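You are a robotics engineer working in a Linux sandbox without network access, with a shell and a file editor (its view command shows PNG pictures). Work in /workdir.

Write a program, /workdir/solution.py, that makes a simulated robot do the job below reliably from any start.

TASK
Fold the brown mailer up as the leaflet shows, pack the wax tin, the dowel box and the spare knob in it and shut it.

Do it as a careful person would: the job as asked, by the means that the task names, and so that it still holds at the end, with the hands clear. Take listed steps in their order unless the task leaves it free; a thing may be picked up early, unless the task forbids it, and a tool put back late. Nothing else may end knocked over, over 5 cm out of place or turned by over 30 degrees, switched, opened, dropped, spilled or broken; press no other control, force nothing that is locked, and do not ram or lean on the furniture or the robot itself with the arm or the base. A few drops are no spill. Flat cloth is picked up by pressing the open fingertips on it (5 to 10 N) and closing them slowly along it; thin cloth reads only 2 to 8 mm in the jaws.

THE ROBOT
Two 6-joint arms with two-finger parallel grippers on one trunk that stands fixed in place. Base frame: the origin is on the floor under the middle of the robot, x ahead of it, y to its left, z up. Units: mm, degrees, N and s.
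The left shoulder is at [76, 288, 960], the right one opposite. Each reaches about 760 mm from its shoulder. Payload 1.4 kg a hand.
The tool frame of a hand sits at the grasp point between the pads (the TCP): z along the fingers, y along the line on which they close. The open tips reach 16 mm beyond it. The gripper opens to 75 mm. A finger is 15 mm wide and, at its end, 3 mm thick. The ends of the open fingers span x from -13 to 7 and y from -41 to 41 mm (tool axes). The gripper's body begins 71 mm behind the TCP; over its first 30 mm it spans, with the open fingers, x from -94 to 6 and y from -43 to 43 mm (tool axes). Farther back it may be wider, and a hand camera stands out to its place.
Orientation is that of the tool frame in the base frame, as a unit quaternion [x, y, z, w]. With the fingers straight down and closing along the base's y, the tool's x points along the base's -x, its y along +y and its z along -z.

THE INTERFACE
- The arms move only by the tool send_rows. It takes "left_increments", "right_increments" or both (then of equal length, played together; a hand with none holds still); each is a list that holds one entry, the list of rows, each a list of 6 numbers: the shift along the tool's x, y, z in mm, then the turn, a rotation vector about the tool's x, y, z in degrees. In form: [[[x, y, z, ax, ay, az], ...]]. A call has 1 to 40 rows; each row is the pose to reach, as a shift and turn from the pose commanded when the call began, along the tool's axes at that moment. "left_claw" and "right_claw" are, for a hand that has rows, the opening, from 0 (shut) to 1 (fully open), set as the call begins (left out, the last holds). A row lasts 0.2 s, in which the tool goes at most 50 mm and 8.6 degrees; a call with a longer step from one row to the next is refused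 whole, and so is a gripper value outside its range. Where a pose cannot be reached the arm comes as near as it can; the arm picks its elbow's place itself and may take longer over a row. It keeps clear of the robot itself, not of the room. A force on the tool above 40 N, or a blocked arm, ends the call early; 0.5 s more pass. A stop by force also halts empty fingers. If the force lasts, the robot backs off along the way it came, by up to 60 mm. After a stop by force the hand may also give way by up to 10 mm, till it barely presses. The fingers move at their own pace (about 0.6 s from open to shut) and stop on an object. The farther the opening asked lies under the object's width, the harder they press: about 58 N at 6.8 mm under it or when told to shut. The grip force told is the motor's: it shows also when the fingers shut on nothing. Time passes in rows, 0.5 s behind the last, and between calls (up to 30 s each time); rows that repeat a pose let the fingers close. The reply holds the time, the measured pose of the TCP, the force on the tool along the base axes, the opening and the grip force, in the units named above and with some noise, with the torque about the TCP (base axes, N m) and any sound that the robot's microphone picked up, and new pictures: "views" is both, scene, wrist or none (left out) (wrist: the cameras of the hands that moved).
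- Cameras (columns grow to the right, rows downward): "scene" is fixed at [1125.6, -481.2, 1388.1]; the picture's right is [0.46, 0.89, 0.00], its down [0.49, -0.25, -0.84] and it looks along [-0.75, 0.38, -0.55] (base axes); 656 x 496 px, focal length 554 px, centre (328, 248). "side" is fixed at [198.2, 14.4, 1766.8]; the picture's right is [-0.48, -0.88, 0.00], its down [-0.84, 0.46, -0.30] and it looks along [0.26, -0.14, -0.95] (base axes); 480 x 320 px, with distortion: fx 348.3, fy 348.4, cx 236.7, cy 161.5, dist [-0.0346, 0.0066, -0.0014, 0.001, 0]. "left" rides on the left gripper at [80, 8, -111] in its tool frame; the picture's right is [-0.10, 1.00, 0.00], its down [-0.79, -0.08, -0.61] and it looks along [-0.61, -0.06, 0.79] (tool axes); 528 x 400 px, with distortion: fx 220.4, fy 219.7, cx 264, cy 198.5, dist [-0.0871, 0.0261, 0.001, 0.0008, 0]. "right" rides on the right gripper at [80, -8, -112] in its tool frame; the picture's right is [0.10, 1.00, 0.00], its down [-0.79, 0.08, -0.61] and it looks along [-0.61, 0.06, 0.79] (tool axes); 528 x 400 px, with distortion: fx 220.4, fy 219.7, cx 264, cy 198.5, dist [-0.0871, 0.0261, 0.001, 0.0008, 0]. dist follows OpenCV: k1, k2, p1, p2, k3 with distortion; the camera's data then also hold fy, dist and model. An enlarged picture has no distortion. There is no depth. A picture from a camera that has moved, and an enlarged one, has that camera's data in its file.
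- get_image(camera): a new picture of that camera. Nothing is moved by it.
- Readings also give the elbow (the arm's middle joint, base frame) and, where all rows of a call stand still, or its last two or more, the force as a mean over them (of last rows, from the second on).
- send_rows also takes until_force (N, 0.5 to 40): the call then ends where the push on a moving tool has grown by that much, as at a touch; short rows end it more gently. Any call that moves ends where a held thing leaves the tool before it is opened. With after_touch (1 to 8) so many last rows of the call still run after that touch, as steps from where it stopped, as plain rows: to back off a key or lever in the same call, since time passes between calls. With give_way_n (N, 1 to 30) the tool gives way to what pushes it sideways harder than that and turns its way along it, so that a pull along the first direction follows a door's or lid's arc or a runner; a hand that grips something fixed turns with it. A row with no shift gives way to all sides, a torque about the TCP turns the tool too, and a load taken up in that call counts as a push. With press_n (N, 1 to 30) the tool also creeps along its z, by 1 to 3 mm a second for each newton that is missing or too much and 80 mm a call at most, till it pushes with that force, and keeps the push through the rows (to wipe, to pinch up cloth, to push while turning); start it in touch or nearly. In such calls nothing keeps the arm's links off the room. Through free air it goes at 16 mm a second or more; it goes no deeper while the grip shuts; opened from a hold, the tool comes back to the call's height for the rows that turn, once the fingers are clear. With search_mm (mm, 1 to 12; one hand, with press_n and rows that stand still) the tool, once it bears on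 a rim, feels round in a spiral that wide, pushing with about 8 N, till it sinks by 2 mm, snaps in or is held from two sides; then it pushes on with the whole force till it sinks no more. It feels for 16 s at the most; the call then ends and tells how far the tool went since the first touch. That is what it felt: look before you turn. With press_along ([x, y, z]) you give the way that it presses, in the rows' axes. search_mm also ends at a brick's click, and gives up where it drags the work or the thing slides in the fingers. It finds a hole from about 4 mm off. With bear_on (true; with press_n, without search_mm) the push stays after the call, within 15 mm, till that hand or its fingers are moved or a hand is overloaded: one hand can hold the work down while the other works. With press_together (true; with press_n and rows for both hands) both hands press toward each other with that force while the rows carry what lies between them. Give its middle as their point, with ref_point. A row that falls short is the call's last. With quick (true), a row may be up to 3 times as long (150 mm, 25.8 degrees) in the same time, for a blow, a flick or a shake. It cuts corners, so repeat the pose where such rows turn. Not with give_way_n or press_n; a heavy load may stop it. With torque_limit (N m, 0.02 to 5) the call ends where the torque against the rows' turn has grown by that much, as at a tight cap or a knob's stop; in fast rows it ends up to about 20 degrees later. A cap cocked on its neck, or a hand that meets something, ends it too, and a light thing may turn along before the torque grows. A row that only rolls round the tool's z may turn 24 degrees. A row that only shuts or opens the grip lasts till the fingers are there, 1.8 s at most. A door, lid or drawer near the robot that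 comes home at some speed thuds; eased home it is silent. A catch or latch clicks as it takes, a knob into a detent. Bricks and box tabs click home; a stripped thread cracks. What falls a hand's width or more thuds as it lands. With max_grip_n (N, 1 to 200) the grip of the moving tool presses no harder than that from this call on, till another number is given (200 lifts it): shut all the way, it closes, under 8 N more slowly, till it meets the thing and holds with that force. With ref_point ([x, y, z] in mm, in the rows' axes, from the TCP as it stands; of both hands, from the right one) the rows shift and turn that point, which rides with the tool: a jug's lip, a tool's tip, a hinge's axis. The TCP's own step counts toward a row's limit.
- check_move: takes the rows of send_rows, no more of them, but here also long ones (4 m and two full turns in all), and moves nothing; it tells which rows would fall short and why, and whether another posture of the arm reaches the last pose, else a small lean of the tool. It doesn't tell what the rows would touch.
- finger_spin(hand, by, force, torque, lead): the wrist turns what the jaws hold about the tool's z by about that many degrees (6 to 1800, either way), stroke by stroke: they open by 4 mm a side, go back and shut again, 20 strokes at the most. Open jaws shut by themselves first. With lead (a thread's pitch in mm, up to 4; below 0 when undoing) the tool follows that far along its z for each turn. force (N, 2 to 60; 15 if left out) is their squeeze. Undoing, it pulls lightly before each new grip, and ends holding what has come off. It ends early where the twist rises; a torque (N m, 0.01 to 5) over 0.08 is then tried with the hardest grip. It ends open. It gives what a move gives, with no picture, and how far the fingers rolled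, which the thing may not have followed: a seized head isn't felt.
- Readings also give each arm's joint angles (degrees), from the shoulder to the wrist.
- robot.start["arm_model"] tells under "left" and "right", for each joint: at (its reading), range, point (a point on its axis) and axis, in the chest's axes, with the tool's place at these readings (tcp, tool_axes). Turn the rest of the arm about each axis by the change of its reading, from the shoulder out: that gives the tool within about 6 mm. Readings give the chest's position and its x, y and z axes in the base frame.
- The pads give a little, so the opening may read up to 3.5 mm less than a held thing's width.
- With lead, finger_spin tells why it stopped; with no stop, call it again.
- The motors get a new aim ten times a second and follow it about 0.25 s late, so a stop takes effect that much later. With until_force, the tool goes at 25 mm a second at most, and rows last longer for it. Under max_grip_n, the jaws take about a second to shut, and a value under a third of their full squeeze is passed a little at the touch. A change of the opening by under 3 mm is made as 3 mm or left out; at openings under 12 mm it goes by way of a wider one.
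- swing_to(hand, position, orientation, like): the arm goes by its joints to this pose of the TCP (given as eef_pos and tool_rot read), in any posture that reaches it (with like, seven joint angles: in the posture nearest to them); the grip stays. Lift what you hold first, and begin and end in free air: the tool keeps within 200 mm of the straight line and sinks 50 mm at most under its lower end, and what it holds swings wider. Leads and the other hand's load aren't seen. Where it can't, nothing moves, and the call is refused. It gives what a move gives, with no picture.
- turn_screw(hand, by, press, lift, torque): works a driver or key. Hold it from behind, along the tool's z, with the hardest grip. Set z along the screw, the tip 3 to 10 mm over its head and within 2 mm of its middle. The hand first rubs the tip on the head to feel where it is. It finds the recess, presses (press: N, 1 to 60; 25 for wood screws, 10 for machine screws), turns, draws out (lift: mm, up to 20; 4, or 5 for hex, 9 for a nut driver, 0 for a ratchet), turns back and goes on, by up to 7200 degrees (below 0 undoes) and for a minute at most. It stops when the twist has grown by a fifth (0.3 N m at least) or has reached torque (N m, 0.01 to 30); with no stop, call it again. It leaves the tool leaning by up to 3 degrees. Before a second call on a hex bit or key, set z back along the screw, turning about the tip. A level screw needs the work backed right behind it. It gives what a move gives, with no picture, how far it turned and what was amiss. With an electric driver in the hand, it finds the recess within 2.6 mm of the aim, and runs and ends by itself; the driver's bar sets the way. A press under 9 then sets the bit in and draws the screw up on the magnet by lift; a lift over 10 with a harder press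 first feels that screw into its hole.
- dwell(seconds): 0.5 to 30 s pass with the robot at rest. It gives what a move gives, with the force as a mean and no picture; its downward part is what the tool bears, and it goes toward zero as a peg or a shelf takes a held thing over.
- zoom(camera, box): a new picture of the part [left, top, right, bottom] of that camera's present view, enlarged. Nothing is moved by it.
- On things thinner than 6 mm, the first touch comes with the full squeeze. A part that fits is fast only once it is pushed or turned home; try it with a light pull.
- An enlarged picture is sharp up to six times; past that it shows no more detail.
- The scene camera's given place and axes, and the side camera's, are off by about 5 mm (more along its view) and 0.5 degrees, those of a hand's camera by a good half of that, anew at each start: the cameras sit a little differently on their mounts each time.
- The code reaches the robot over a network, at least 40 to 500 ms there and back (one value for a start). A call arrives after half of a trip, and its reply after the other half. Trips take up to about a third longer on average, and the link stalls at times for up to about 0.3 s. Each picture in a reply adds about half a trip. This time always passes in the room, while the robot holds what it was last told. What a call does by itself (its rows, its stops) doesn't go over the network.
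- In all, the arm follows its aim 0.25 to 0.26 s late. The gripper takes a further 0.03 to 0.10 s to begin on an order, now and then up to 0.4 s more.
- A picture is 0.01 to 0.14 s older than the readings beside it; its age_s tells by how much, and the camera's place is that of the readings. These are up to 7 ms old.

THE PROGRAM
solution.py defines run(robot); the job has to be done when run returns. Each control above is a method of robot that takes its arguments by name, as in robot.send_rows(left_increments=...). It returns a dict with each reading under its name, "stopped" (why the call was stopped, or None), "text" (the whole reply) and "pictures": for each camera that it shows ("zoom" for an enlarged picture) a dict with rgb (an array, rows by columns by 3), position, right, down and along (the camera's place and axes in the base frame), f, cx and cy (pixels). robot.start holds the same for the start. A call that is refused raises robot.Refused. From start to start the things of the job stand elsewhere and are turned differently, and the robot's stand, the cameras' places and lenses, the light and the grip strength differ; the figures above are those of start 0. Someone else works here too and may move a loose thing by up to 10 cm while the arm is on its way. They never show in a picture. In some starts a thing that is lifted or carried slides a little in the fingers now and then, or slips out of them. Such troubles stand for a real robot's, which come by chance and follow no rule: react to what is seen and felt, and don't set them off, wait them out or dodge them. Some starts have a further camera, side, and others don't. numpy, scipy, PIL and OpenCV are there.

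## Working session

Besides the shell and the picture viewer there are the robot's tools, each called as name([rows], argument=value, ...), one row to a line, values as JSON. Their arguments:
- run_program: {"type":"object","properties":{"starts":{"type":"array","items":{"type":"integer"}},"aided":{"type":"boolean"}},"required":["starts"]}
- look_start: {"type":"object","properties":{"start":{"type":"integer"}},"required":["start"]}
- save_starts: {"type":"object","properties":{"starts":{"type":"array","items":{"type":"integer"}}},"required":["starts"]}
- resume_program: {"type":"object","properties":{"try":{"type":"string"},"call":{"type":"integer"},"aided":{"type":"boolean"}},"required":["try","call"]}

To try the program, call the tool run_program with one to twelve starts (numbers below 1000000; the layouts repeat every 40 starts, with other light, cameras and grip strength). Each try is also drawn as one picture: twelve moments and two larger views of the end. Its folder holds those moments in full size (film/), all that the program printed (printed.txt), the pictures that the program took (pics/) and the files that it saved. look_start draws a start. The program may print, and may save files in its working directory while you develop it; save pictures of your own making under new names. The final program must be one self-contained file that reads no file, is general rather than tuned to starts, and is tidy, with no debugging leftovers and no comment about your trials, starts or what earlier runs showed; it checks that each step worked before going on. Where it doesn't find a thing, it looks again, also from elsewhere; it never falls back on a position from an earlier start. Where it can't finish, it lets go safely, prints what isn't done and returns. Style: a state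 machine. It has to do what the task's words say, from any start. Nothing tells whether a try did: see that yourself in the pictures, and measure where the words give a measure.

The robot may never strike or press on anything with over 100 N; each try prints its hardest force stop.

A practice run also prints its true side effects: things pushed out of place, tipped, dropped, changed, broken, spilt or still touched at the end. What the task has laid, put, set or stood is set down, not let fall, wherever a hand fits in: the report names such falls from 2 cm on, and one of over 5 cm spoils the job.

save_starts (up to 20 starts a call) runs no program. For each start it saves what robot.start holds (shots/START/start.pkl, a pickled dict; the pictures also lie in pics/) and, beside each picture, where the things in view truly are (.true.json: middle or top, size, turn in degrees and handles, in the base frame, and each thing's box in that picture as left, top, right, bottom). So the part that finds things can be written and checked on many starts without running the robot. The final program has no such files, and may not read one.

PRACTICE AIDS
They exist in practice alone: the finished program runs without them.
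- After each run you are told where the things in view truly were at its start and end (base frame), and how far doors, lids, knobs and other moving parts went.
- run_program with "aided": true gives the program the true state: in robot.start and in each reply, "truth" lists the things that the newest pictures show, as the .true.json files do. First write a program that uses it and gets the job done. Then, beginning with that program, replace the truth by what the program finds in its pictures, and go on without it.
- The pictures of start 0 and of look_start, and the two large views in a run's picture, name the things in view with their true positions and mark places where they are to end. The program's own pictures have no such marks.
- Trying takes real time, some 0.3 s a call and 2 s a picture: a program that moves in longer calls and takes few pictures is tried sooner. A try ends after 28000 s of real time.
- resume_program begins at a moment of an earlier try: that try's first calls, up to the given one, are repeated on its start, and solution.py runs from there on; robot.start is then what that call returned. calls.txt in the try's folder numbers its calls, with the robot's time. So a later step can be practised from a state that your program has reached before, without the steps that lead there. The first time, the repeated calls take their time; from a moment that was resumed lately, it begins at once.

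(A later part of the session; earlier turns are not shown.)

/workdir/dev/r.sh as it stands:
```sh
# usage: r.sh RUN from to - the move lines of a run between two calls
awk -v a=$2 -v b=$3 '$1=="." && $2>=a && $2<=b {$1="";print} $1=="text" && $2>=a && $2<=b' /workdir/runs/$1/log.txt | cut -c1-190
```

run_program(starts=[74,76,77,78,79,80,70], aided=true)

```text
start 74: the program ran to its end; ended at 964 s after 551 calls; force stops 1, the hardest at 40 N; side effects: none; picture: runs/092_start74/film.png
truly, at the start (base frame, mm): brown mailer middle [475.0, 162.0, 741.0], turned 147.0 degrees; wax tin middle [408.0, 400.0, 750.0], turned 49.0 degrees; brown mailer inside top [473.0, 158.0, 742.0], turned 147.0 degrees; dowel box middle [334.0, -163.0, 750.0], turned 32.0 degrees; spare knob middle [563.0, -109.0, 751.0], turned -18.0 degrees; brown mailer tuck flap middle [343.0, -43.0, 741.0], turned to 0.0 degrees (shut 90.0, open 0.0); brown mailer right wall top middle [347.0, 244.0, 741.0], turned to 0.0 degrees (shut 90.0, open 0.0); brown mailer right inner wall middle [323.0, 259.0, 741.0], turned to 0.0 degrees (shut 90.0, open 0.0); brown mailer right outer wall middle [372.0, 228.0, 741.0], turned to -0.0 degrees (shut 90.0, open 0.0); brown mailer right back ear middle [332.0, 157.0, 741.0], turned to 0.0 degrees (shut 90.0, open 0.0); brown mailer right lid wing middle [294.0, 79.0, 741.0], turned to 0.0 degrees (shut 90.0, open 0.0); brown mailer lid middle [386.0, 23.0, 741.0], turned to -0.0 degrees (shut 90.0, open 0.0); brown mailer right front ear middle [420.0, 294.0, 741.0], turned to -0.0 degrees (shut 90.0, open 0.0); brown mailer back wall middle [430.0, 92.0, 741.0], turned to -0.0 degrees (shut 90.0, open 0.0); brown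 mailer left lid wing middle [475.0, -37.0, 741.0], turned to 0.0 degrees (shut 90.0, open 0.0); brown mailer front wall middle [520.0, 231.0, 741.0], turned to 0.0 degrees (shut 90.0, open 0.0)
truly, at the end (base frame, mm): brown mailer middle [374.0, 0.0, 741.0], turned -98.0 degrees; wax tin middle [392.0, 35.0, 752.0], turned 72.0 degrees; brown mailer inside top [378.0, 0.0, 742.0], turned -98.0 degrees; dowel box middle [361.0, -41.0, 752.0], turned -8.0 degrees; spare knob middle [352.0, 6.0, 753.0], turned -55.0 degrees; brown mailer right wall top middle [361.0, -93.0, 795.0], turned to 94.8 degrees (shut 90.0, open 0.0); brown mailer left wall top middle [387.0, 93.0, 795.0], turned to 88.1 degrees (shut 90.0, open 0.0); brown mailer right front ear middle [330.0, -88.0, 767.0], turned to 89.5 degrees (shut 90.0, open 0.0); brown mailer right lid wing middle [361.0, -82.0, 773.0], turned to 102.4 degrees (shut 90.0, open 0.0); brown mailer right outer wall middle [361.0, -95.0, 768.0], turned to 89.5 degrees (shut 90.0, open 0.0); brown mailer right inner wall middle [362.0, -90.0, 768.0], turned to 84.4 degrees (shut 90.0, open 0.0); brown mailer left front ear middle [355.0, 97.0, 767.0], turned to 89.5 degrees (shut 90.0, open 0.0); brown mailer right back ear middle [392.0, -97.0, 766.0], turned to 89.5 degrees (shut 90.0, open 0.0); brown mailer left lid wing middle [384.0, 83.0, 773.0], turned to 100.5 degrees (shut 90.0, open 0.0); brown mailer left outer wall middle [387.0, 95.0, 768.0], turned to 89.5 degrees (shut 90.0, open 0.0); brown mailer left inner wall middle [387.0, 91.0, 769.0], turned to 92.0 degrees (shut 90.0, open 0.0)
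truly, parts that move: brown mailer tuck flap turns from 90 (shut) to 0 (open) degrees: 0 at the start, -5 to 114.5 on the way, 88.8 at the end; brown mailer right wall top turns from 90 (shut) to 0 (open) degrees: 0 at the start, -0.5 to 101.2 on the way, 94.8 at the end; brown mailer right inner wall turns from 90 (shut) to 0 (open) degrees: 0 at the start, 0 to 108 on the way, 84.4 at the end; brown mailer right outer wall turns from 90 (shut) to 0 (open) degrees: -0 at the start, -2.1 to 90.5 on the way, 89.5 at the end; brown mailer right back ear turns from 90 (shut) to 0 (open) degrees: 0 at the start, -4 to 149.8 on the way, 89.5 at the end; brown mailer right lid wing turns from 90 (shut) to 0 (open) degrees: 0 at the start, -0.3 to 172 on the way, 102.4 at the end; brown mailer lid turns from 90 (shut) to 0 (open) degrees: -0 at the start, -35.5 to 90.8 on the way, 90.8 at the end; brown mailer right front ear turns from 90 (shut) to 0 (open) degrees: -0 at the start, -10.3 to 155 on the way, 89.5 at the end
The mailer is folded, packed and shut.

start 76: the program ran to its end; ended at 837 s after 489 calls; force stops 0; side effects: none; picture: runs/092_start76/film.png
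truly, at the start (base frame, mm): brown mailer middle [274.0, -25.0, 741.0], turned -109.0 degrees; wax tin middle [357.0, 249.0, 750.0], turned -128.0 degrees; brown mailer inside top [278.0, -26.0, 742.0], turned -109.0 degrees; dowel box middle [391.0, -312.0, 750.0], turned -53.0 degrees; spare knob middle [511.0, -321.0, 751.0], turned -44.0 degrees; brown mailer left outer wall middle [314.0, 91.0, 741.0], turned to 0.0 degrees (shut 90.0, open 0.0); brown mailer front wall middle [196.0, 2.0, 741.0], turned to 0.0 degrees (shut 90.0, open 0.0); brown mailer left front ear middle [235.0, 113.0, 741.0], turned to -0.0 degrees (shut 90.0, open 0.0); brown mailer left wall top middle [323.0, 119.0, 741.0], turned to 0.0 degrees (shut 90.0, open 0.0); brown mailer back wall middle [353.0, -52.0, 741.0], turned to -0.0 degrees (shut 90.0, open 0.0); brown mailer left back ear middle [389.0, 60.0, 741.0], turned to 0.0 degrees (shut 90.0, open 0.0); brown mailer left inner wall middle [333.0, 146.0, 741.0], turned to 0.0 degrees (shut 90.0, open 0.0); brown mailer right back ear middle [313.0, -163.0, 741.0], turned to 0.0 degrees (shut 90.0, open 0.0); brown mailer right outer wall middle [234.0, -141.0, 741.0], turned to 0.0 degrees (shut 90.0, open 0.0); brown mailer right wall top middle [225.0, -169.0, 741.0], turned to 0.0 degrees (shut 90.0, open 0.0); brown mailer right inner wall middle [215.0, -196.0, 741.0], turned to 0.0 degrees (shut 90.0, open 0.0)
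truly, at the end (base frame, mm): brown mailer middle [206.0, -86.0, 741.0], turned -143.0 degrees; wax tin middle [389.0, 443.0, 750.0], turned -128.0 degrees; brown mailer inside top [208.0, -89.0, 742.0], turned -143.0 degrees; dowel box middle [495.0, -488.0, 750.0], turned -59.0 degrees; spare knob middle [394.0, -429.0, 751.0], turned -44.0 degrees; brown mailer back wall middle [256.0, -152.0, 741.0], turned to 0.0 degrees (shut 90.0, open 0.0); brown mailer lid middle [306.0, -217.0, 741.0], turned to 0.1 degrees (shut 90.0, open 0.0); brown mailer left lid wing middle [393.0, -153.0, 741.0], turned to 0.1 degrees (shut 90.0, open 0.0); brown mailer left back ear middle [349.0, -79.0, 741.0], turned to 0.1 degrees (shut 90.0, open 0.0); brown mailer tuck flap middle [353.0, -280.0, 741.0], turned to 0.1 degrees (shut 90.0, open 0.0); brown mailer right lid wing middle [221.0, -284.0, 741.0], turned to 0.2 degrees (shut 90.0, open 0.0); brown mailer left outer wall middle [304.0, -11.0, 741.0], turned to 0.0 degrees (shut 90.0, open 0.0); brown mailer right back ear middle [161.0, -222.0, 741.0], turned to 0.1 degrees (shut 90.0, open 0.0); brown mailer left front ear middle [251.0, 51.0, 741.0], turned to 0.0 degrees (shut 90.0, open 0.0); brown mailer left wall top middle [327.0, 7.0, 741.0], turned to 0.0 degrees (shut 90.0, open 0.0); brown mailer left inner wall middle [350.0, 24.0, 741.0], turned to 0.0 degrees (shut 90.0, open 0.0)
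truly, parts that move: brown mailer left outer wall turns from 90 (shut) to 0 (open) degrees: 0 at the start, -0.1 to 0 on the way, 0 at the end; brown mailer front wall turns from 90 (shut) to 0 (open) degrees: 0 at the start, -0.1 to 0 on the way, -0 at the end; brown mailer left front ear turns from 90 (shut) to 0 (open) degrees: -0 at the start, -0 to 0.3 on the way, 0 at the end; brown mailer left wall top turns from 90 (shut) to 0 (open) degrees: 0 at the start, 0 to 0 on the way, 0 at the end; brown mailer back wall turns from 90 (shut) to 0 (open) degrees: -0 at the start, -0.1 to 0.1 on the way, 0 at the end; brown mailer left back ear turns from 90 (shut) to 0 (open) degrees: 0 at the start, 0 to 0.1 on the way, 0.1 at the end; brown mailer left inner wall turns from 90 (shut) to 0 (open) degrees: 0 at the start, 0 to 0.1 on the way, 0 at the end; brown mailer right back ear turns from 90 (shut) to 0 (open) degrees: 0 at the start, 0 to 0.1 on the way, 0.1 at the end
Could not turn the blank. Not done: folding the mailer, packing the spare knob, packing the wax tin, packing the dowel box, shutting the lid.

start 77: the program ran to its end; ended at 1169 s after 674 calls; force stops 0; side effects: none; picture: runs/092_start77/film.png
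truly, at the start (base frame, mm): brown mailer middle [416.0, 32.0, 741.0], turned -98.0 degrees; wax tin middle [539.0, 258.0, 750.0], turned -58.0 degrees; brown mailer inside top [420.0, 31.0, 742.0], turned -98.0 degrees; dowel box middle [430.0, -266.0, 750.0], turned 89.0 degrees; spare knob middle [569.0, -351.0, 751.0], turned 36.0 degrees; brown mailer front wall middle [334.0, 43.0, 741.0], turned to 0.0 degrees (shut 90.0, open 0.0); brown mailer left front ear middle [352.0, 160.0, 741.0], turned to -0.0 degrees (shut 90.0, open 0.0); brown mailer left outer wall middle [433.0, 154.0, 741.0], turned to 0.0 degrees (shut 90.0, open 0.0); brown mailer left wall top middle [437.0, 183.0, 741.0], turned to 0.0 degrees (shut 90.0, open 0.0); brown mailer right front ear middle [320.0, -74.0, 741.0], turned to -0.0 degrees (shut 90.0, open 0.0); brown mailer left inner wall middle [441.0, 211.0, 741.0], turned to 0.0 degrees (shut 90.0, open 0.0); brown mailer back wall middle [499.0, 21.0, 741.0], turned to -0.0 degrees (shut 90.0, open 0.0); brown mailer right outer wall middle [400.0, -90.0, 741.0], turned to 0.0 degrees (shut 90.0, open 0.0); brown mailer left back ear middle [513.0, 138.0, 741.0], turned to 0.0 degrees (shut 90.0, open 0.0); brown mailer right inner wall middle [392.0, -148.0, 741.0], turned to 0.0 degrees (shut 90.0, open 0.0); brown mailer right wall top middle [396.0, -119.0, 741.0], turned to 0.0 degrees (shut 90.0, open 0.0)
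truly, at the end (base frame, mm): brown mailer middle [375.0, -6.0, 741.0], turned -99.0 degrees; wax tin middle [390.0, 28.0, 752.0], turned -38.0 degrees; brown mailer inside top [379.0, -6.0, 742.0], turned -99.0 degrees; dowel box middle [364.0, -50.0, 752.0], turned 170.0 degrees; spare knob middle [352.0, 1.0, 753.0], turned -3.0 degrees; brown mailer right wall top middle [360.0, -98.0, 795.0], turned to 91.4 degrees (shut 90.0, open 0.0); brown mailer left wall top middle [390.0, 87.0, 795.0], turned to 95.1 degrees (shut 90.0, open 0.0); brown mailer right front ear middle [328.0, -93.0, 767.0], turned to 89.5 degrees (shut 90.0, open 0.0); brown mailer right lid wing middle [360.0, -89.0, 773.0], turned to 99.5 degrees (shut 90.0, open 0.0); brown mailer right outer wall middle [359.0, -101.0, 768.0], turned to 89.5 degrees (shut 90.0, open 0.0); brown mailer right inner wall middle [360.0, -96.0, 768.0], turned to 88.6 degrees (shut 90.0, open 0.0); brown mailer left front ear middle [358.0, 92.0, 767.0], turned to 89.5 degrees (shut 90.0, open 0.0); brown mailer right back ear middle [390.0, -103.0, 766.0], turned to 89.5 degrees (shut 90.0, open 0.0); brown mailer lid middle [375.0, -6.0, 793.0], turned to 90.8 degrees (shut 90.0, open 0.0); brown mailer left lid wing middle [387.0, 77.0, 773.0], turned to 102.1 degrees (shut 90.0, open 0.0); brown mailer left outer wall middle [390.0, 89.0, 768.0], turned to 89.5 degrees (shut 90.0, open 0.0)
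truly, parts that move: brown mailer front wall turns from 90 (shut) to 0 (open) degrees: 0 at the start, -26.1 to 149.9 on the way, 89.1 at the end; brown mailer left front ear turns from 90 (shut) to 0 (open) degrees: -0 at the start, -21.3 to 153.8 on the way, 89.5 at the end; brown mailer left outer wall turns from 90 (shut) to 0 (open) degrees: 0 at the start, 0 to 89.9 on the way, 89.5 at the end; brown mailer left wall top turns from 90 (shut) to 0 (open) degrees: 0 at the start, -0.2 to 101 on the way, 95.1 at the end; brown mailer right front ear turns from 90 (shut) to 0 (open) degrees: -0 at the start, -21.3 to 159.3 on the way, 89.5 at the end; brown mailer left inner wall turns from 90 (shut) to 0 (open) degrees: 0 at the start, 0 to 108.4 on the way, 84.1 at the end; brown mailer back wall turns from 90 (shut) to 0 (open) degrees: -0 at the start, -0.1 to 143.6 on the way, 91.4 at the end; brown mailer right outer wall turns from 90 (shut) to 0 (open) degrees: 0 at the start, -2.2 to 90.5 on the way, 89.5 at the end
The mailer is folded, packed and shut.

start 78: the program ran to its end; ended at 1162 s after 566 calls; force stops 1, the hardest at 40 N; side effects: none; picture: runs/092_start78/film.png
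truly, at the start (base frame, mm): brown mailer middle [459.0, 44.0, 741.0], turned 135.0 degrees; wax tin middle [546.0, 359.0, 750.0], turned -135.0 degrees; brown mailer inside top [456.0, 41.0, 742.0], turned 135.0 degrees; dowel box middle [379.0, -258.0, 750.0], turned -3.0 degrees; spare knob middle [506.0, -199.0, 751.0], turned 66.0 degrees; brown mailer right back ear middle [318.0, 68.0, 741.0], turned to 0.0 degrees (shut 90.0, open 0.0); brown mailer right wall top middle [351.0, 150.0, 741.0], turned to 0.0 degrees (shut 90.0, open 0.0); brown mailer right outer wall middle [371.0, 130.0, 741.0], turned to 0.0 degrees (shut 90.0, open 0.0); brown mailer right inner wall middle [330.0, 171.0, 741.0], turned to 0.0 degrees (shut 90.0, open 0.0); brown mailer tuck flap middle [288.0, -130.0, 741.0], turned to -0.0 degrees (shut 90.0, open 0.0); brown mailer lid middle [343.0, -74.0, 741.0], turned to -0.0 degrees (shut 90.0, open 0.0); brown mailer right lid wing middle [265.0, 0.0, 741.0], turned to 0.0 degrees (shut 90.0, open 0.0); brown mailer right front ear middle [432.0, 184.0, 741.0], turned to -0.0 degrees (shut 90.0, open 0.0); brown mailer back wall middle [401.0, -16.0, 741.0], turned to -0.0 degrees (shut 90.0, open 0.0); brown mailer left lid wing middle [419.0, -151.0, 741.0], turned to 0.0 degrees (shut 90.0, open 0.0); brown mailer front wall middle [517.0, 102.0, 741.0], turned to 0.0 degrees (shut 90.0, open 0.0)
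truly, at the end (base frame, mm): brown mailer middle [369.0, 1.0, 741.0], turned -95.0 degrees; wax tin middle [387.0, 36.0, 752.0], turned -111.0 degrees; brown mailer inside top [373.0, 1.0, 742.0], turned -95.0 degrees; dowel box middle [361.0, -42.0, 752.0], turned -6.0 degrees; spare knob middle [347.0, 6.0, 753.0], turned 31.0 degrees; brown mailer right wall top middle [361.0, -92.0, 795.0], turned to 87.3 degrees (shut 90.0, open 0.0); brown mailer left wall top middle [377.0, 95.0, 795.0], turned to 87.4 degrees (shut 90.0, open 0.0); brown mailer right front ear middle [329.0, -89.0, 767.0], turned to 89.5 degrees (shut 90.0, open 0.0); brown mailer right lid wing middle [360.0, -82.0, 773.0], turned to 102.0 degrees (shut 90.0, open 0.0); brown mailer right outer wall middle [361.0, -94.0, 768.0], turned to 89.5 degrees (shut 90.0, open 0.0); brown mailer right inner wall middle [361.0, -89.0, 769.0], turned to 92.0 degrees (shut 90.0, open 0.0); brown mailer right back ear middle [392.0, -95.0, 766.0], turned to 89.5 degrees (shut 90.0, open 0.0); brown mailer left front ear middle [345.0, 97.0, 767.0], turned to 89.5 degrees (shut 90.0, open 0.0); brown mailer lid middle [369.0, 1.0, 793.0], turned to 90.9 degrees (shut 90.0, open 0.0); brown mailer left lid wing middle [375.0, 84.0, 773.0], turned to 101.9 degrees (shut 90.0, open 0.0); brown mailer left outer wall middle [377.0, 97.0, 768.0], turned to 89.5 degrees (shut 90.0, open 0.0)
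truly, parts that move: brown mailer right back ear turns from 90 (shut) to 0 (open) degrees: 0 at the start, -3.5 to 151.6 on the way, 89.5 at the end; brown mailer right wall top turns from 90 (shut) to 0 (open) degrees: 0 at the start, -0.4 to 100.7 on the way, 87.3 at the end; brown mailer right outer wall turns from 90 (shut) to 0 (open) degrees: 0 at the start, -2.1 to 90.3 on the way, 89.5 at the end; brown mailer right inner wall turns from 90 (shut) to 0 (open) degrees: 0 at the start, 0 to 106.8 on the way, 92 at the end; brown mailer tuck flap turns from 90 (shut) to 0 (open) degrees: -0 at the start, -4.8 to 114.5 on the way, 88.7 at the end; brown mailer lid turns from 90 (shut) to 0 (open) degrees: -0 at the start, -34 to 90.9 on the way, 90.9 at the end; brown mailer right lid wing turns from 90 (shut) to 0 (open) degrees: 0 at the start, 0 to 171.3 on the way, 102 at the end; brown mailer right front ear turns from 90 (shut) to 0 (open) degrees: -0 at the start, -14 to 154.5 on the way, 89.5 at the end
The mailer is folded, packed and shut.

start 79: the program ran to its end; ended at 928 s after 566 calls; force stops 1, the hardest at 40 N; side effects: none; picture: runs/092_start79/film.png
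truly, at the start (base frame, mm): brown mailer middle [430.0, 9.0, 741.0], turned -14.0 degrees; wax tin middle [293.0, 393.0, 750.0], turned -161.0 degrees; brown mailer inside top [431.0, 13.0, 742.0], turned -14.0 degrees; dowel box middle [357.0, -203.0, 750.0], turned 90.0 degrees; spare knob middle [607.0, -163.0, 751.0], turned -167.0 degrees; brown mailer left lid wing middle [368.0, 198.0, 741.0], turned to 0.0 degrees (shut 90.0, open 0.0); brown mailer left back ear middle [336.0, 118.0, 741.0], turned to 0.0 degrees (shut 90.0, open 0.0); brown mailer front wall middle [409.0, -71.0, 741.0], turned to 0.0 degrees (shut 90.0, open 0.0); brown mailer lid middle [471.0, 169.0, 741.0], turned to -0.0 degrees (shut 90.0, open 0.0); brown mailer back wall middle [451.0, 90.0, 741.0], turned to -0.0 degrees (shut 90.0, open 0.0); brown mailer left outer wall middle [311.0, 40.0, 741.0], turned to -0.0 degrees (shut 90.0, open 0.0); brown mailer left wall top middle [283.0, 48.0, 741.0], turned to 0.0 degrees (shut 90.0, open 0.0); brown mailer left front ear middle [296.0, -40.0, 741.0], turned to -0.0 degrees (shut 90.0, open 0.0); brown mailer left inner wall middle [255.0, 55.0, 741.0], turned to 0.0 degrees (shut 90.0, open 0.0); brown mailer tuck flap middle [491.0, 245.0, 741.0], turned to -0.0 degrees (shut 90.0, open 0.0); brown mailer right front ear middle [524.0, -99.0, 741.0], turned to -0.0 degrees (shut 90.0, open 0.0)
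truly, at the end (base frame, mm): brown mailer middle [372.0, -2.0, 741.0], turned -95.0 degrees; wax tin middle [387.0, 35.0, 752.0], turned -137.0 degrees; brown mailer inside top [376.0, -2.0, 742.0], turned -95.0 degrees; dowel box middle [362.0, -43.0, 752.0], turned 175.0 degrees; spare knob middle [347.0, 9.0, 753.0], turned 151.0 degrees; brown mailer right wall top middle [363.0, -95.0, 795.0], turned to 87.2 degrees (shut 90.0, open 0.0); brown mailer left wall top middle [381.0, 91.0, 795.0], turned to 87.3 degrees (shut 90.0, open 0.0); brown mailer right front ear middle [331.0, -92.0, 767.0], turned to 89.5 degrees (shut 90.0, open 0.0); brown mailer right lid wing middle [362.0, -85.0, 773.0], turned to 100.9 degrees (shut 90.0, open 0.0); brown mailer right outer wall middle [363.0, -98.0, 768.0], turned to 89.5 degrees (shut 90.0, open 0.0); brown mailer right inner wall middle [363.0, -93.0, 769.0], turned to 92.0 degrees (shut 90.0, open 0.0); brown mailer right back ear middle [394.0, -98.0, 766.0], turned to 89.5 degrees (shut 90.0, open 0.0); brown mailer left front ear middle [349.0, 94.0, 767.0], turned to 89.5 degrees (shut 90.0, open 0.0); brown mailer lid middle [372.0, -2.0, 793.0], turned to 90.7 degrees (shut 90.0, open 0.0); brown mailer left lid wing middle [378.0, 81.0, 773.0], turned to 102.4 degrees (shut 90.0, open 0.0); brown mailer left outer wall middle [381.0, 94.0, 768.0], turned to 89.5 degrees (shut 90.0, open 0.0)
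truly, parts that move: brown mailer left lid wing turns from 90 (shut) to 0 (open) degrees: 0 at the start, 0 to 172 on the way, 102.4 at the end; brown mailer left back ear turns from 90 (shut) to 0 (open) degrees: 0 at the start, 0 to 153.1 on the way, 89.5 at the end; brown mailer front wall turns from 90 (shut) to 0 (open) degrees: 0 at the start, -24.9 to 147.6 on the way, 89 at the end; brown mailer lid turns from 90 (shut) to 0 (open) degrees: -0 at the start, -34.1 to 90.8 on the way, 90.7 at the end; brown mailer back wall turns from 90 (shut) to 0 (open) degrees: -0 at the start, -0.1 to 143.3 on the way, 91.4 at the end; brown mailer left outer wall turns from 90 (shut) to 0 (open) degrees: -0 at the start, -0 to 90.5 on the way, 89.5 at the end; brown mailer left wall top turns from 90 (shut) to 0 (open) degrees: 0 at the start, -0.1 to 100.9 on the way, 87.3 at the end; brown mailer left front ear turns from 90 (shut) to 0 (open) degrees: -0 at the start, -14.3 to 152.9 on the way, 89.5 at the end
The mailer is folded, packed and shut.

start 80: the program ran to its end; ended at 1002 s after 572 calls; force stops 0; side effects: none; picture: runs/092_start80/film.png
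truly, at the start (base frame, mm): brown mailer middle [494.0, -73.0, 741.0], turned 39.0 degrees; wax tin middle [598.0, 244.0, 750.0], turned -177.0 degrees; brown mailer inside top [491.0, -70.0, 742.0], turned 39.0 degrees; dowel box middle [554.0, -267.0, 750.0], turned -143.0 degrees; spare knob middle [428.0, -300.0, 751.0], turned 103.0 degrees; brown mailer tuck flap middle [340.0, 115.0, 741.0], turned to -0.0 degrees (shut 90.0, open 0.0); brown mailer lid middle [389.0, 54.0, 741.0], turned to -0.0 degrees (shut 90.0, open 0.0); brown mailer left lid wing middle [305.0, -12.0, 741.0], turned to 0.0 degrees (shut 90.0, open 0.0); brown mailer right lid wing middle [471.0, 124.0, 741.0], turned to 0.0 degrees (shut 90.0, open 0.0); brown mailer back wall middle [441.0, -9.0, 741.0], turned to -0.0 degrees (shut 90.0, open 0.0); brown mailer left back ear middle [351.0, -85.0, 741.0], turned to 0.0 degrees (shut 90.0, open 0.0); brown mailer right back ear middle [533.0, 64.0, 741.0], turned to 0.0 degrees (shut 90.0, open 0.0); brown mailer left outer wall middle [398.0, -151.0, 741.0], turned to -0.0 degrees (shut 90.0, open 0.0); brown mailer left wall top middle [376.0, -170.0, 741.0], turned to 0.0 degrees (shut 90.0, open 0.0); brown mailer right outer wall middle [589.0, 4.0, 741.0], turned to -0.0 degrees (shut 90.0, open 0.0); brown mailer left inner wall middle [353.0, -188.0, 741.0], turned to 0.0 degrees (shut 90.0, open 0.0)
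truly, at the end (base frame, mm): brown mailer middle [384.0, -2.0, 741.0], turned -95.0 degrees; wax tin middle [397.0, 29.0, 752.0], turned -153.0 degrees; brown mailer inside top [388.0, -3.0, 742.0], turned -95.0 degrees; dowel box middle [377.0, -46.0, 752.0], turned 175.0 degrees; spare knob middle [363.0, 3.0, 753.0], turned 72.0 degrees; brown mailer right wall top middle [375.0, -96.0, 795.0], turned to 93.8 degrees (shut 90.0, open 0.0); brown mailer left wall top middle [392.0, 91.0, 795.0], turned to 87.6 degrees (shut 90.0, open 0.0); brown mailer right front ear middle [343.0, -93.0, 767.0], turned to 89.5 degrees (shut 90.0, open 0.0); brown mailer right lid wing middle [375.0, -85.0, 773.0], turned to 102.5 degrees (shut 90.0, open 0.0); brown mailer right outer wall middle [375.0, -98.0, 768.0], turned to 89.5 degrees (shut 90.0, open 0.0); brown mailer right inner wall middle [375.0, -93.0, 768.0], turned to 85.5 degrees (shut 90.0, open 0.0); brown mailer left front ear middle [360.0, 94.0, 767.0], turned to 89.5 degrees (shut 90.0, open 0.0); brown mailer right back ear middle [406.0, -99.0, 766.0], turned to 89.5 degrees (shut 90.0, open 0.0); brown mailer lid middle [384.0, -2.0, 793.0], turned to 90.8 degrees (shut 90.0, open 0.0); brown mailer left lid wing middle [390.0, 81.0, 773.0], turned to 100.9 degrees (shut 90.0, open 0.0); brown mailer left outer wall middle [392.0, 93.0, 768.0], turned to 89.5 degrees (shut 90.0, open 0.0)
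truly, parts that move: brown mailer tuck flap turns from 90 (shut) to 0 (open) degrees: -0 at the start, -5.4 to 114.5 on the way, 88.7 at the end; brown mailer lid turns from 90 (shut) to 0 (open) degrees: -0 at the start, -35 to 90.9 on the way, 90.8 at the end; brown mailer left lid wing turns from 90 (shut) to 0 (open) degrees: 0 at the start, 0 to 169.7 on the way, 100.9 at the end; brown mailer right lid wing turns from 90 (shut) to 0 (open) degrees: 0 at the start, -0.2 to 172 on the way, 102.5 at the end; brown mailer back wall turns from 90 (shut) to 0 (open) degrees: -0 at the start, -0.1 to 143.7 on the way, 91.3 at the end; brown mailer left back ear turns from 90 (shut) to 0 (open) degrees: 0 at the start, 0 to 149.9 on the way, 89.5 at the end; brown mailer right back ear turns from 90 (shut) to 0 (open) degrees: 0 at the start, -4.1 to 158.3 on the way, 89.5 at the end; brown mailer left outer wall turns from 90 (shut) to 0 (open) degrees: -0 at the start, -0 to 90.5 on the way, 89.5 at the end
The mailer is folded, packed and shut.

start 70: the program ran to its end; ended at 416 s after 281 calls; force stops 0; side effects: none; picture: runs/092_start70/film.png
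truly, at the start (base frame, mm): brown mailer middle [456.0, 119.0, 741.0], turned -145.0 degrees; wax tin middle [549.0, 402.0, 750.0], turned -121.0 degrees; brown mailer inside top [459.0, 116.0, 742.0], turned -145.0 degrees; dowel box middle [673.0, -289.0, 750.0], turned 166.0 degrees; spare knob middle [479.0, -194.0, 751.0], turned -40.0 degrees; brown mailer front wall middle [408.0, 187.0, 741.0], turned to 0.0 degrees (shut 90.0, open 0.0); brown mailer right front ear middle [313.0, 117.0, 741.0], turned to -0.0 degrees (shut 90.0, open 0.0); brown mailer right outer wall middle [356.0, 48.0, 741.0], turned to -0.0 degrees (shut 90.0, open 0.0); brown mailer right wall top middle [332.0, 31.0, 741.0], turned to -0.0 degrees (shut 90.0, open 0.0); brown mailer left front ear middle [505.0, 254.0, 741.0], turned to -0.0 degrees (shut 90.0, open 0.0); brown mailer right inner wall middle [309.0, 14.0, 741.0], turned to -0.0 degrees (shut 90.0, open 0.0); brown mailer back wall middle [505.0, 51.0, 741.0], turned to -0.0 degrees (shut 90.0, open 0.0); brown mailer left outer wall middle [557.0, 190.0, 741.0], turned to -0.0 degrees (shut 90.0, open 0.0); brown mailer right back ear middle [407.0, -16.0, 741.0], turned to 0.0 degrees (shut 90.0, open 0.0); brown mailer left wall top middle [580.0, 207.0, 741.0], turned to 0.0 degrees (shut 90.0, open 0.0); brown mailer left inner wall middle [604.0, 224.0, 741.0], turned to 0.0 degrees (shut 90.0, open 0.0)
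truly, at the end (base frame, mm): brown mailer middle [455.0, 106.0, 741.0], turned 100.0 degrees; wax tin middle [407.0, 447.0, 750.0], turned -121.0 degrees; brown mailer inside top [451.0, 106.0, 742.0], turned 100.0 degrees; dowel box middle [505.0, -491.0, 750.0], turned 164.0 degrees; spare knob middle [407.0, -430.0, 751.0], turned -41.0 degrees; brown mailer right lid wing middle [271.0, 182.0, 741.0], turned to 0.1 degrees (shut 90.0, open 0.0); brown mailer right back ear middle [353.0, 208.0, 741.0], turned to 0.1 degrees (shut 90.0, open 0.0); brown mailer lid middle [293.0, 77.0, 741.0], turned to -0.0 degrees (shut 90.0, open 0.0); brown mailer left lid wing middle [310.0, -30.0, 741.0], turned to 0.0 degrees (shut 90.0, open 0.0); brown mailer back wall middle [373.0, 91.0, 741.0], turned to -0.0 degrees (shut 90.0, open 0.0); brown mailer right outer wall middle [433.0, 227.0, 741.0], turned to -0.0 degrees (shut 90.0, open 0.0); brown mailer right wall top middle [427.0, 256.0, 741.0], turned to -0.0 degrees (shut 90.0, open 0.0); brown mailer right inner wall middle [422.0, 284.0, 741.0], turned to 0.1 degrees (shut 90.0, open 0.0); brown mailer tuck flap middle [215.0, 62.0, 741.0], turned to 0.3 degrees (shut 90.0, open 0.0); brown mailer left back ear middle [396.0, -24.0, 741.0], turned to 0.0 degrees (shut 90.0, open 0.0); brown mailer left inner wall middle [488.0, -72.0, 741.0], turned to 0.1 degrees (shut 90.0, open 0.0)
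truly, parts that move: brown mailer front wall turns from 90 (shut) to 0 (open) degrees: 0 at the start, 0 to 0.2 on the way, -0 at the end; brown mailer right front ear turns from 90 (shut) to 0 (open) degrees: -0 at the start, -0 to 0.1 on the way, 0 at the end; brown mailer right outer wall turns from 90 (shut) to 0 (open) degrees: -0 at the start, -0 to -0 on the way, -0 at the end; brown mailer right wall top turns from 90 (shut) to 0 (open) degrees: -0 at the start, -0.1 to -0 on the way, -0 at the end; brown mailer left front ear turns from 90 (shut) to 0 (open) degrees: -0 at the start, -0 to -0 on the way, 0 at the end; brown mailer right inner wall turns from 90 (shut) to 0 (open) degrees: -0 at the start, -0 to 0.1 on the way, 0.1 at the end; brown mailer back wall turns from 90 (shut) to 0 (open) degrees: -0 at the start, -0 to -0 on the way, -0 at the end; brown mailer left outer wall turns from 90 (shut) to 0 (open) degrees: -0 at the start, -0 to -0 on the way, -0 at the end
In "raise_front": a hand cannot reach [522. 149. 847.].
In "raise_front": a hand cannot reach [522. 149. 847.].
In "raise_front": a hand cannot reach [522. 148. 847.].
In "raise_front": a hand cannot reach [522. 149. 847.].
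In "raise_front": a hand cannot reach [522. 149. 847.].
In "raise_front": a hand cannot reach [522. 149. 847.].
In "raise_front": a hand cannot reach [522. 149. 847.].
In "raise_front": a hand cannot reach [522. 149. 847.].
In "raise_front": a hand cannot reach [522. 149. 847.].
In "raise_front": a hand cannot reach [522. 149. 847.].
In "raise_front": a hand cannot reach [522. 149. 847.].
In "raise_front": a hand cannot reach [522. 149. 847.].
In "raise_front": a hand cannot reach [522. 149. 847.].
In "raise_front": a hand cannot reach [522. 149. 847.].
Could not lift the front wall. Not done: folding the mailer, packing the spare knob, packing the wax tin, packing the dowel box, shutting the lid.
```

```bash
cd /workdir; cat /tmp/dry.txt; echo; grep -v '^  \.' runs/092_start76/log.txt | cut -c1-150 | grep -v thing | head -70; echo; grep -v '^  \.' runs/092_start70/log.txt | cut -c1-150 | grep -v thing | head -28
```

```text
15 e174 t835 {'turn the blank': 4, 'lift the front wall': 2, 'raise the front wall': 2, 'hold the back wall upright': 2, 'roll the left side wall in': 2} {'In "sides": the back wall is not held upright.': 1} []
19 e178 t798 {'turn the blank': 4, 'lift the front wall': 2, 'raise the front wall': 2, 'hold the back wall upright': 2} {'In "sides": the back wall is not held upright.': 1} []
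20 e268 t833 {'turn the blank': 3, 'lift the front wall': 2, 'raise the front wall': 2, 'hold the back wall upright': 2, 'roll the right side wall in': 2, 'shut the lid': 4, 'keep the arms from being stopped': 3} {'In "shut": a hand cannot reach ': 3} ['In "shut": a hand cannot reach [ 295. -182.  809.].']
21 e220 t775 {'turn the blank': 3, 'lift the front wall': 2, 'raise the front wall': 2, 'hold the back wall upright': 2} {'In "sides": the back wall is not held upright.': 1} []
22 e172 t995 {'turn the blank': 4, 'lift the front wall': 2, 'raise the front wall': 2, 'hold the back wall upright': 4, 'roll the right side wall in': 3, 'roll the left side wall in': 2, 'shut the lid': 2} {'In "sides": the back wall is not held upright.': 1} []
23 e266 t912 {'lift the front wall': 2, 'raise the front wall': 2, 'bring the mailer to the middle': 2, 'hold the back wall upright': 3, 'roll the right side wall in': 2, 'roll the left side wall in': 3} {'In "sides": the back wall is not held upright.': 1} []
24 e268 t805 {'turn the blank': 3, 'lift the front wall': 2, 'raise the front wall': 2, 'shut the lid': 3} {'In "shut": a hand cannot reach ': 1} ['In "shut": a hand cannot reach [ 307. -192.  805.].']
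25 e218 t748 {'turn the blank': 3, 'lift the front wall': 2, 'raise the front wall': 2, 'shut the lid': 2} {'In "shut": a hand cannot reach ': 1} ['In "shut": a hand cannot reach [ 282. -177.  806.].']
26 e174 t894 {'turn the blank': 3, 'lift the front wall': 2, 'raise the front wall': 2, 'hold the back wall upright': 4, 'roll the right side wall in': 3} {'In "sides": the back wall is not held upright.': 1} []
34 e268 t727 {'lift the front wall': 2, 'raise the front wall': 2} {'In "raise_front": a hand cannot reach ': 1} ['In "raise_front": a hand cannot reach [516. 111. 847.].']
beam left b13 drag<align<job 1 [(-1, 14)]
beam left b13 let_go<latch_side<sides 3 [(0, 33), (3, 22), (5, 6)]
beam left b13 release<free_hands<recover 4 [(-3, 22), (1, 23), (2, 15)]
beam left b7 drag<align<job 4 [(-9, 32), (-2, 9), (2, 19)]
beam left b9 crease_front<square_front<job 3 [(-3, 23), (-2, 22), (3, 33)]
beam right b13 drag<align<job 5 [(-8, 22), (2, 12), (4, 17)]
beam right b13 let_go<latch_side<sides 4 [(1, 23), (2, 5), (5, 6)]
beam right b14 swing<tuck_in<shut 5 [(-14, 13), (-12, 24), (-9, 6)]
beam right b14 tuck_in<shut<job 5 [(-14, 13), (-14, 24), (-10, 6)]
limit left j2 swing<survey<job 1 [(5, 6)]
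limit right j2 crease_tuck<tuck<job 6 [(2, 7), (3, 20), (3, 33)]
limit right j2 swing<tuck_in<shut 4 [(0, 24), (2, 13), (3, 6)]
limit right j2 tuck_in<shut<job 3 [(1, 24), (3, 13), (4, 6)]
limit right j3 swing<tuck_in<shut 1 [(5, 0)]

STATE calibrate 0..82 t132 real142
cal edge 170.0 Counter({'right': 20, 'left': 20, 'scene': 2, 'side': 2}) miss [1.9 3.2 4.1]
STATE clear 82..99 t164 real177
STATE clear 99..110 t184 real197
STATE clear 110..121 t203 real222
LOOK 1 n127 t208 q0.78 271,-24,-109.0 offset[-3.  1. -0.] d[0. 0. 0.] (1s)
STATE clear 121..127 t208 real231
LOOK 2 n139 t231 q-0.58 219,-19,-125.1 d[19.6 15.3 -7.1] lid=0-4 (1s)
LOOK 3 n145 t234 q0.76 199,-34,-118.0 d[ 0.3  0.2 -0. ] (0s)
STATE align 127..145 t234 real285
LOOK 4 n157 t261 q-0.69 243,-5,-136.9 d[ 38.5  31.2 -14.9] fw~-4 (1s)
LOOK 5 n163 t265 q0.79 205,-36,-122.6 d[ 0.2 -0.3 -0.6] (1s)
STATE align 145..163 t265 real337
LOOK 6 n175 t294 q-0.72 282,18,-168.8 d[ 72.8  62.2 -40.8] (0s)
LOOK 7 n181 t298 q0.79 209,-44,-128.0 d[-0.2 -0.4  0. ] (0s)
STATE align 163..181 t298 real388
LOOK 8 n193 t329 q-0.72 297,15,-174.1 d[ 82.9  61.6 -42.1] (1s)
LOOK 9 n199 t333 q0.77 215,-46,-132.3 d[ 0.9  0.6 -0.3] fw~-1 row~-3 (0s)
STATE align 181..199 t333 real437
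LOOK 10 n211 t360 q-0.67 278,9,-171.6 d[ 64.5  61.8 -37.6] row=0-3 (0s)
LOOK 11 n217 t364 q0.78 214,-52,-134.5 d[ 0.1  0.8 -0.5] (0s)
STATE align 199..217 t364 real481
LOOK 12 n229 t393 q-0.79 261,9,-168.9 d[ 48.   66.8 -32.9] (0s)
LOOK 13 n235 t396 q0.79 213,-57,-136.2 d[ 0.1  0.8 -0.2] (0s)
STATE align 217..235 t396 real524
LOOK 14 n247 t424 q-0.77 258,4,-169.5 d[ 45.3  65.3 -32.5] (0s)
LOOK 15 n253 t428 q0.81 212,-61,-137.2 d[-0.5  0.3 -0.2] (0s)
STATE align 235..253 t428 real566
LOOK 16 n265 t455 q-0.86 264,14,-168.8 d[ 50.8  77.1 -30.8] rbe=0-6 (0s)
LOOK 17 n271 t459 q0.81 213,-62,-138.1 d[ 0.3  0.6 -0.1] (0s)
STATE align 253..271 t459 real609
LOOK 18 n283 t487 q-0.80 277,2,-167.0 d[ 62.6  66.3 -28. ] (1s)
LOOK 19 n289 t491 q0.80 214,-64,-138.9 d[0.1 0.3 0.1] (0s)
STATE align 271..289 t491 real657
LOOK 20 n301 t517 q-0.83 270,4,-169.2 d[ 60.9  74.8 -30.2] (0s)
LOOK 21 n307 t521 q0.81 208,-71,-139.7 d[-0.5  0.3 -0.7] (0s)
STATE align 289..307 t521 real699
LOOK 22 n319 t547 q-0.82 269,5,-171.4 d[ 62.4  80.  -30.4] (0s)
LOOK 23 n325 t551 q0.79 207,-75,-140.8 d[ 0.1 -0.3  0.2] (0s)
STATE align 307..325 t551 real741
LOOK 24 n337 t578 q-0.83 272,1,-172.6 d[ 66.5  79.4 -31.6] (0s)
LOOK 25 n343 t582 q0.79 206,-78,-141.3 d[ 0.2  0.3 -0.3] (0s)
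STATE align 325..343 t582 real783
LOOK 26 n355 t609 q-0.84 274,-1,-174.6 d[ 69.3  80.1 -32.6] (0s)
LOOK 27 n361 t613 q0.79 205,-81,-142.4 d[-0.5  0.2 -0.4] rbe=0-5 (0s)
STATE align 343..361 t613 real833
LOOK 28 n373 t640 q-0.86 266,-2,-170.1 d[ 61.2  80.3 -28.1] rbe=0-5 (0s)
LOOK 29 n379 t644 q0.78 204,-82,-142.5 d[-0.6  0.2 -0.5] (0s)
STATE align 361..379 t644 real877
LOOK 30 n391 t670 q-0.84 279,-1,-176.6 d[ 75.2  82.5 -33.6] (0s)
LOOK 31 n397 t674 q0.78 204,-82,-142.8 d[-0.2  0.6  0.2] rbe=0-5 (0s)
STATE align 379..397 t674 real918
LOOK 32 n409 t701 q-0.87 244,-5,-170.4 d[ 40.2  79.2 -27.4] rbe=0-5 (0s)
LOOK 33 n415 t705 q0.79 204,-84,-142.9 d[-0.3 -0.2  0.1] rbe=0-5 (0s)
STATE align 397..415 t705 real961
LOOK 34 n427 t734 q-0.88 245,-5,-170.9 d[ 42.2  80.3 -27.9] rbe=0-5 (0s)
LOOK 35 n433 t738 q0.78 203,-85,-143.3 d[ 0.5  0.4 -0.3] rbe=0-5 (0s)
STATE align 415..433 t738 real1000
LOOK 36 n445 t764 q-0.84 278,-3,-176.6 d[ 74.3  80.7 -33.6] rbe=0-4 (0s)
LOOK 37 n451 t768 q0.81 204,-85,-143.4 d[-0.3 -0.5 -0.4] rbe=0-5 (0s)
STATE align 433..451 t768 real1035
LOOK 38 n463 t793 q-0.84 278,-3,-176.4 d[ 73.9  80.6 -33.4] rbe=0-5 (0s)
LOOK 39 n469 t797 q0.80 204,-84,-143.3 d[-0.2 -0.2 -0.3] rbe=0-5 (0s)
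STATE align 451..469 t797 real1072
LOOK 40 n481 t824 q-0.84 277,-3,-176.4 d[ 73.7  82.3 -33.3] rbe=0-4 (0s)
LOOK 41 n487 t828 q0.79 203,-85,-143.0 d[-0.1  0.2  0. ] rbe=0-5 (0s)
STATE align 469..487 t828 real1108
>> Could not turn the blank. Not done: folding the mailer, packing the spare knob, packing the wax tin, packing the dowel box, shutting the lid.
END n489 t836 real1112

STATE calibrate 0..82 t136 real146
cal edge 318.0 Counter({'right': 20, 'left': 20, 'scene': 2, 'side': 2}) miss [1.7 2.6 3.9]
STATE clear 82..103 t176 real192
STATE clear 103..114 t198 real219
STATE clear 114..125 t225 real255
LOOK 1 n131 t230 q0.89 454,119,-144.4 offset[-1.7 -0.2  0.6] d[0. 0. 0.] (1s)
STATE clear 125..131 t230 real264
LOOK 2 n143 t258 q0.86 446,148,166.2 d[-0.1 -0.6 -0.4] (1s)
STATE align 131..143 t258 real315
LOOK 3 n155 t293 q0.87 475,122,118.0 d[ 1.   0.1 -0.6] (0s)
STATE align 143..155 t293 real374
LOOK 4 n167 t318 q0.86 454,106,100.5 d[ 1.  -0.3 -0.1] (1s)
STATE align 155..167 t318 real413
>> In "raise_front": a hand cannot reach [522. 149. 847.].
LOOK 5 n175 t324 q0.86 454,105,100.5 d[ 1.1 -0.4 -0.1] fw~1 (1s)
>> In "raise_front": a hand cannot reach [522. 149. 847.].
LOOK 6 n183 t331 q0.88 454,105,100.5 d[ 1.1 -0.5 -0.1] fw~1 (1s)
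>> In "raise_front": a hand cannot reach [522. 148. 847.].
LOOK 7 n191 t338 q0.87 454,105,100.5 d[ 1.  -0.4 -0.1] fw~1 (1s)
>> In "raise_front": a hand cannot reach [522. 149. 847.].
LOOK 8 n199 t344 q0.87 454,106,100.5 d[ 0.9 -0.3 -0.1] fw~1 (1s)
>> In "raise_front": a hand cannot reach [522. 149. 847.].
LOOK 9 n207 t351 q0.87 454,106,100.5 d[ 1.  -0.3 -0.1] fw~1 (1s)
>> In "raise_front": a hand cannot reach [522. 149. 847.].
LOOK 10 n215 t358 q0.87 454,106,100.5 d[ 1.  -0.2 -0.1] fw~1 (1s)
>> In "raise_front": a hand cannot reach [522. 149. 847.].
LOOK 11 n223 t364 q0.87 454,106,100.6 d[ 1.  -0.3 -0.1] fw~1 (3s)
>> In "raise_front": a hand cannot reach [522. 149. 847.].
```

```bash
cd /workdir && sh dev/r.sh 092_start76 127 200; cat dev/th.py | head -30; ls runs/092_start76/pics | sed -n '1,400p' | grep -E '^(12[0-9]|13[0-9]|14[0-5]|19[0-9])' | tr '\n' ' '
```

```text
 128 drag.press_down r w0 e[1 0 0] F[-3 -2 0]
 129 drag.press_down r w0 e[-1 1 -1] F[-2 -1 8]
 130 drag.press_down l w0 e[-1 1 0] F[0 1 0]
 131 drag.press_down l w0 e[-2 2 -1] F[1 0 4]
 132 drag.move r w0 e[12 3 -1] F[ 1 0 10] l w0 e[ 6 -1 -2] F[2 0 5]
 133 drag.move r w0 e[ 0 -2 -1] F[ 0 0 -1] l w0 e[ 1 1 -2] F[-2 0 0]
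 146 drag.press_down r w0 e[-1 0 1] F[-1 -1 1]
 147 drag.press_down r w0 e[-1 -1 0] F[ 1 1 13]
 148 drag.press_down l w0 e[-1 1 1] F[0 0 0]
 149 drag.press_down l w0 e[ 2 -2 -2] F[0 1 6]
 150 drag.move r w0 e[14 -2 1] F[ 2 -1 4] l w0 e[ 6 -4 -3] F[ 2 -2 4]
 151 drag.move r w0 e[ 2 -2 -1] F[ 0 1 -1] l w0 e[ 0 0 -1] F[ 2 -1 -1]
 164 drag.press_down l w0 e[-2 -1 1] F[-1 0 0]
 165 drag.press_down l w0 e[ 1 -3 -2] F[-2 0 6]
 166 drag.press_down r w0 e[ 1 2 -1] F[-2 -1 0]
 167 drag.press_down r w0 e[ 0 2 -1] F[-1 -1 8]
 168 drag.move l w0 e[ 1 2 -3] F[1 0 9] r w0 e[21 0 -1] F[ 4 -2 11]
 169 drag.move l w0 e[-1 2 -3] F[0 0 0] r w0 e[ 0 -2 1] F[ 0 0 -1]
 182 drag.press_down r w0 e[-2 0 0] F[-2 -1 0]
 183 drag.press_down r w0 e[-2 1 0] F[-2 1 8]
 184 drag.press_down l w0 e[ 1 -1 -1] F[-1 0 0]
 185 drag.press_down l w0 e[ 2 -3 -2] F[-1 0 4]
 186 drag.move r w0 e[12 -3 0] F[ 3 -1 8] l w0 e[-1 3 -3] F[ 2 -1 6]
 187 drag.move r w0 e[ 0 -2 -1] F[ 0 0 -1] l w0 e[-1 1 -2] F[-1 0 -1]
 200 drag.press_down r w0 e[ 0 -1 -1] F[-2 0 0]
import sys; from h2 import *
run=sys.argv[1]; L=loadall(f'/workdir/runs/{run}/things.pkl'); ims=[]
for k in eval(sys.argv[2]):
    x=L[k]; print(k,x['name'],x['truth'] and (x['truth']['centre'],x['truth']['yaw'],x['truth'].get('tilt')),len(x['sights']))
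    for p in x['sights']:
        s=sight_of(p); rgb=cv2.undistort(cv2.imdecode(p['picture']['rgb'],1), s.lens, vec(*p['picture'].get('dist',[0]*5)))
        c=vec(*x['truth']['centre']); u,v=s.project(c[None])[0]; r=s.lens[0,0]*70/np.linalg.norm(c-s.position)
        ims.append(cv2.resize(cv2.getRectSubPix(rgb,(int(2*r),int(2*r)),(float(u),float(v))),(240,240),interpolation=cv2.INTER_CUBIC)[...,::-1])
while len(ims)%5: ims.append(np.zeros((240,240,3),np.uint8))
cv2.imwrite('/tmp/th.png',np.vstack([np.hstack(ims[i:i+5]) for i in range(0,len(ims),5)]))
125_left.json 125_left.png 138_right.json 138_right.png 190_right.json 190_right.png 191_scene.json 191_scene.png 192_side.json 192_side.png 
```

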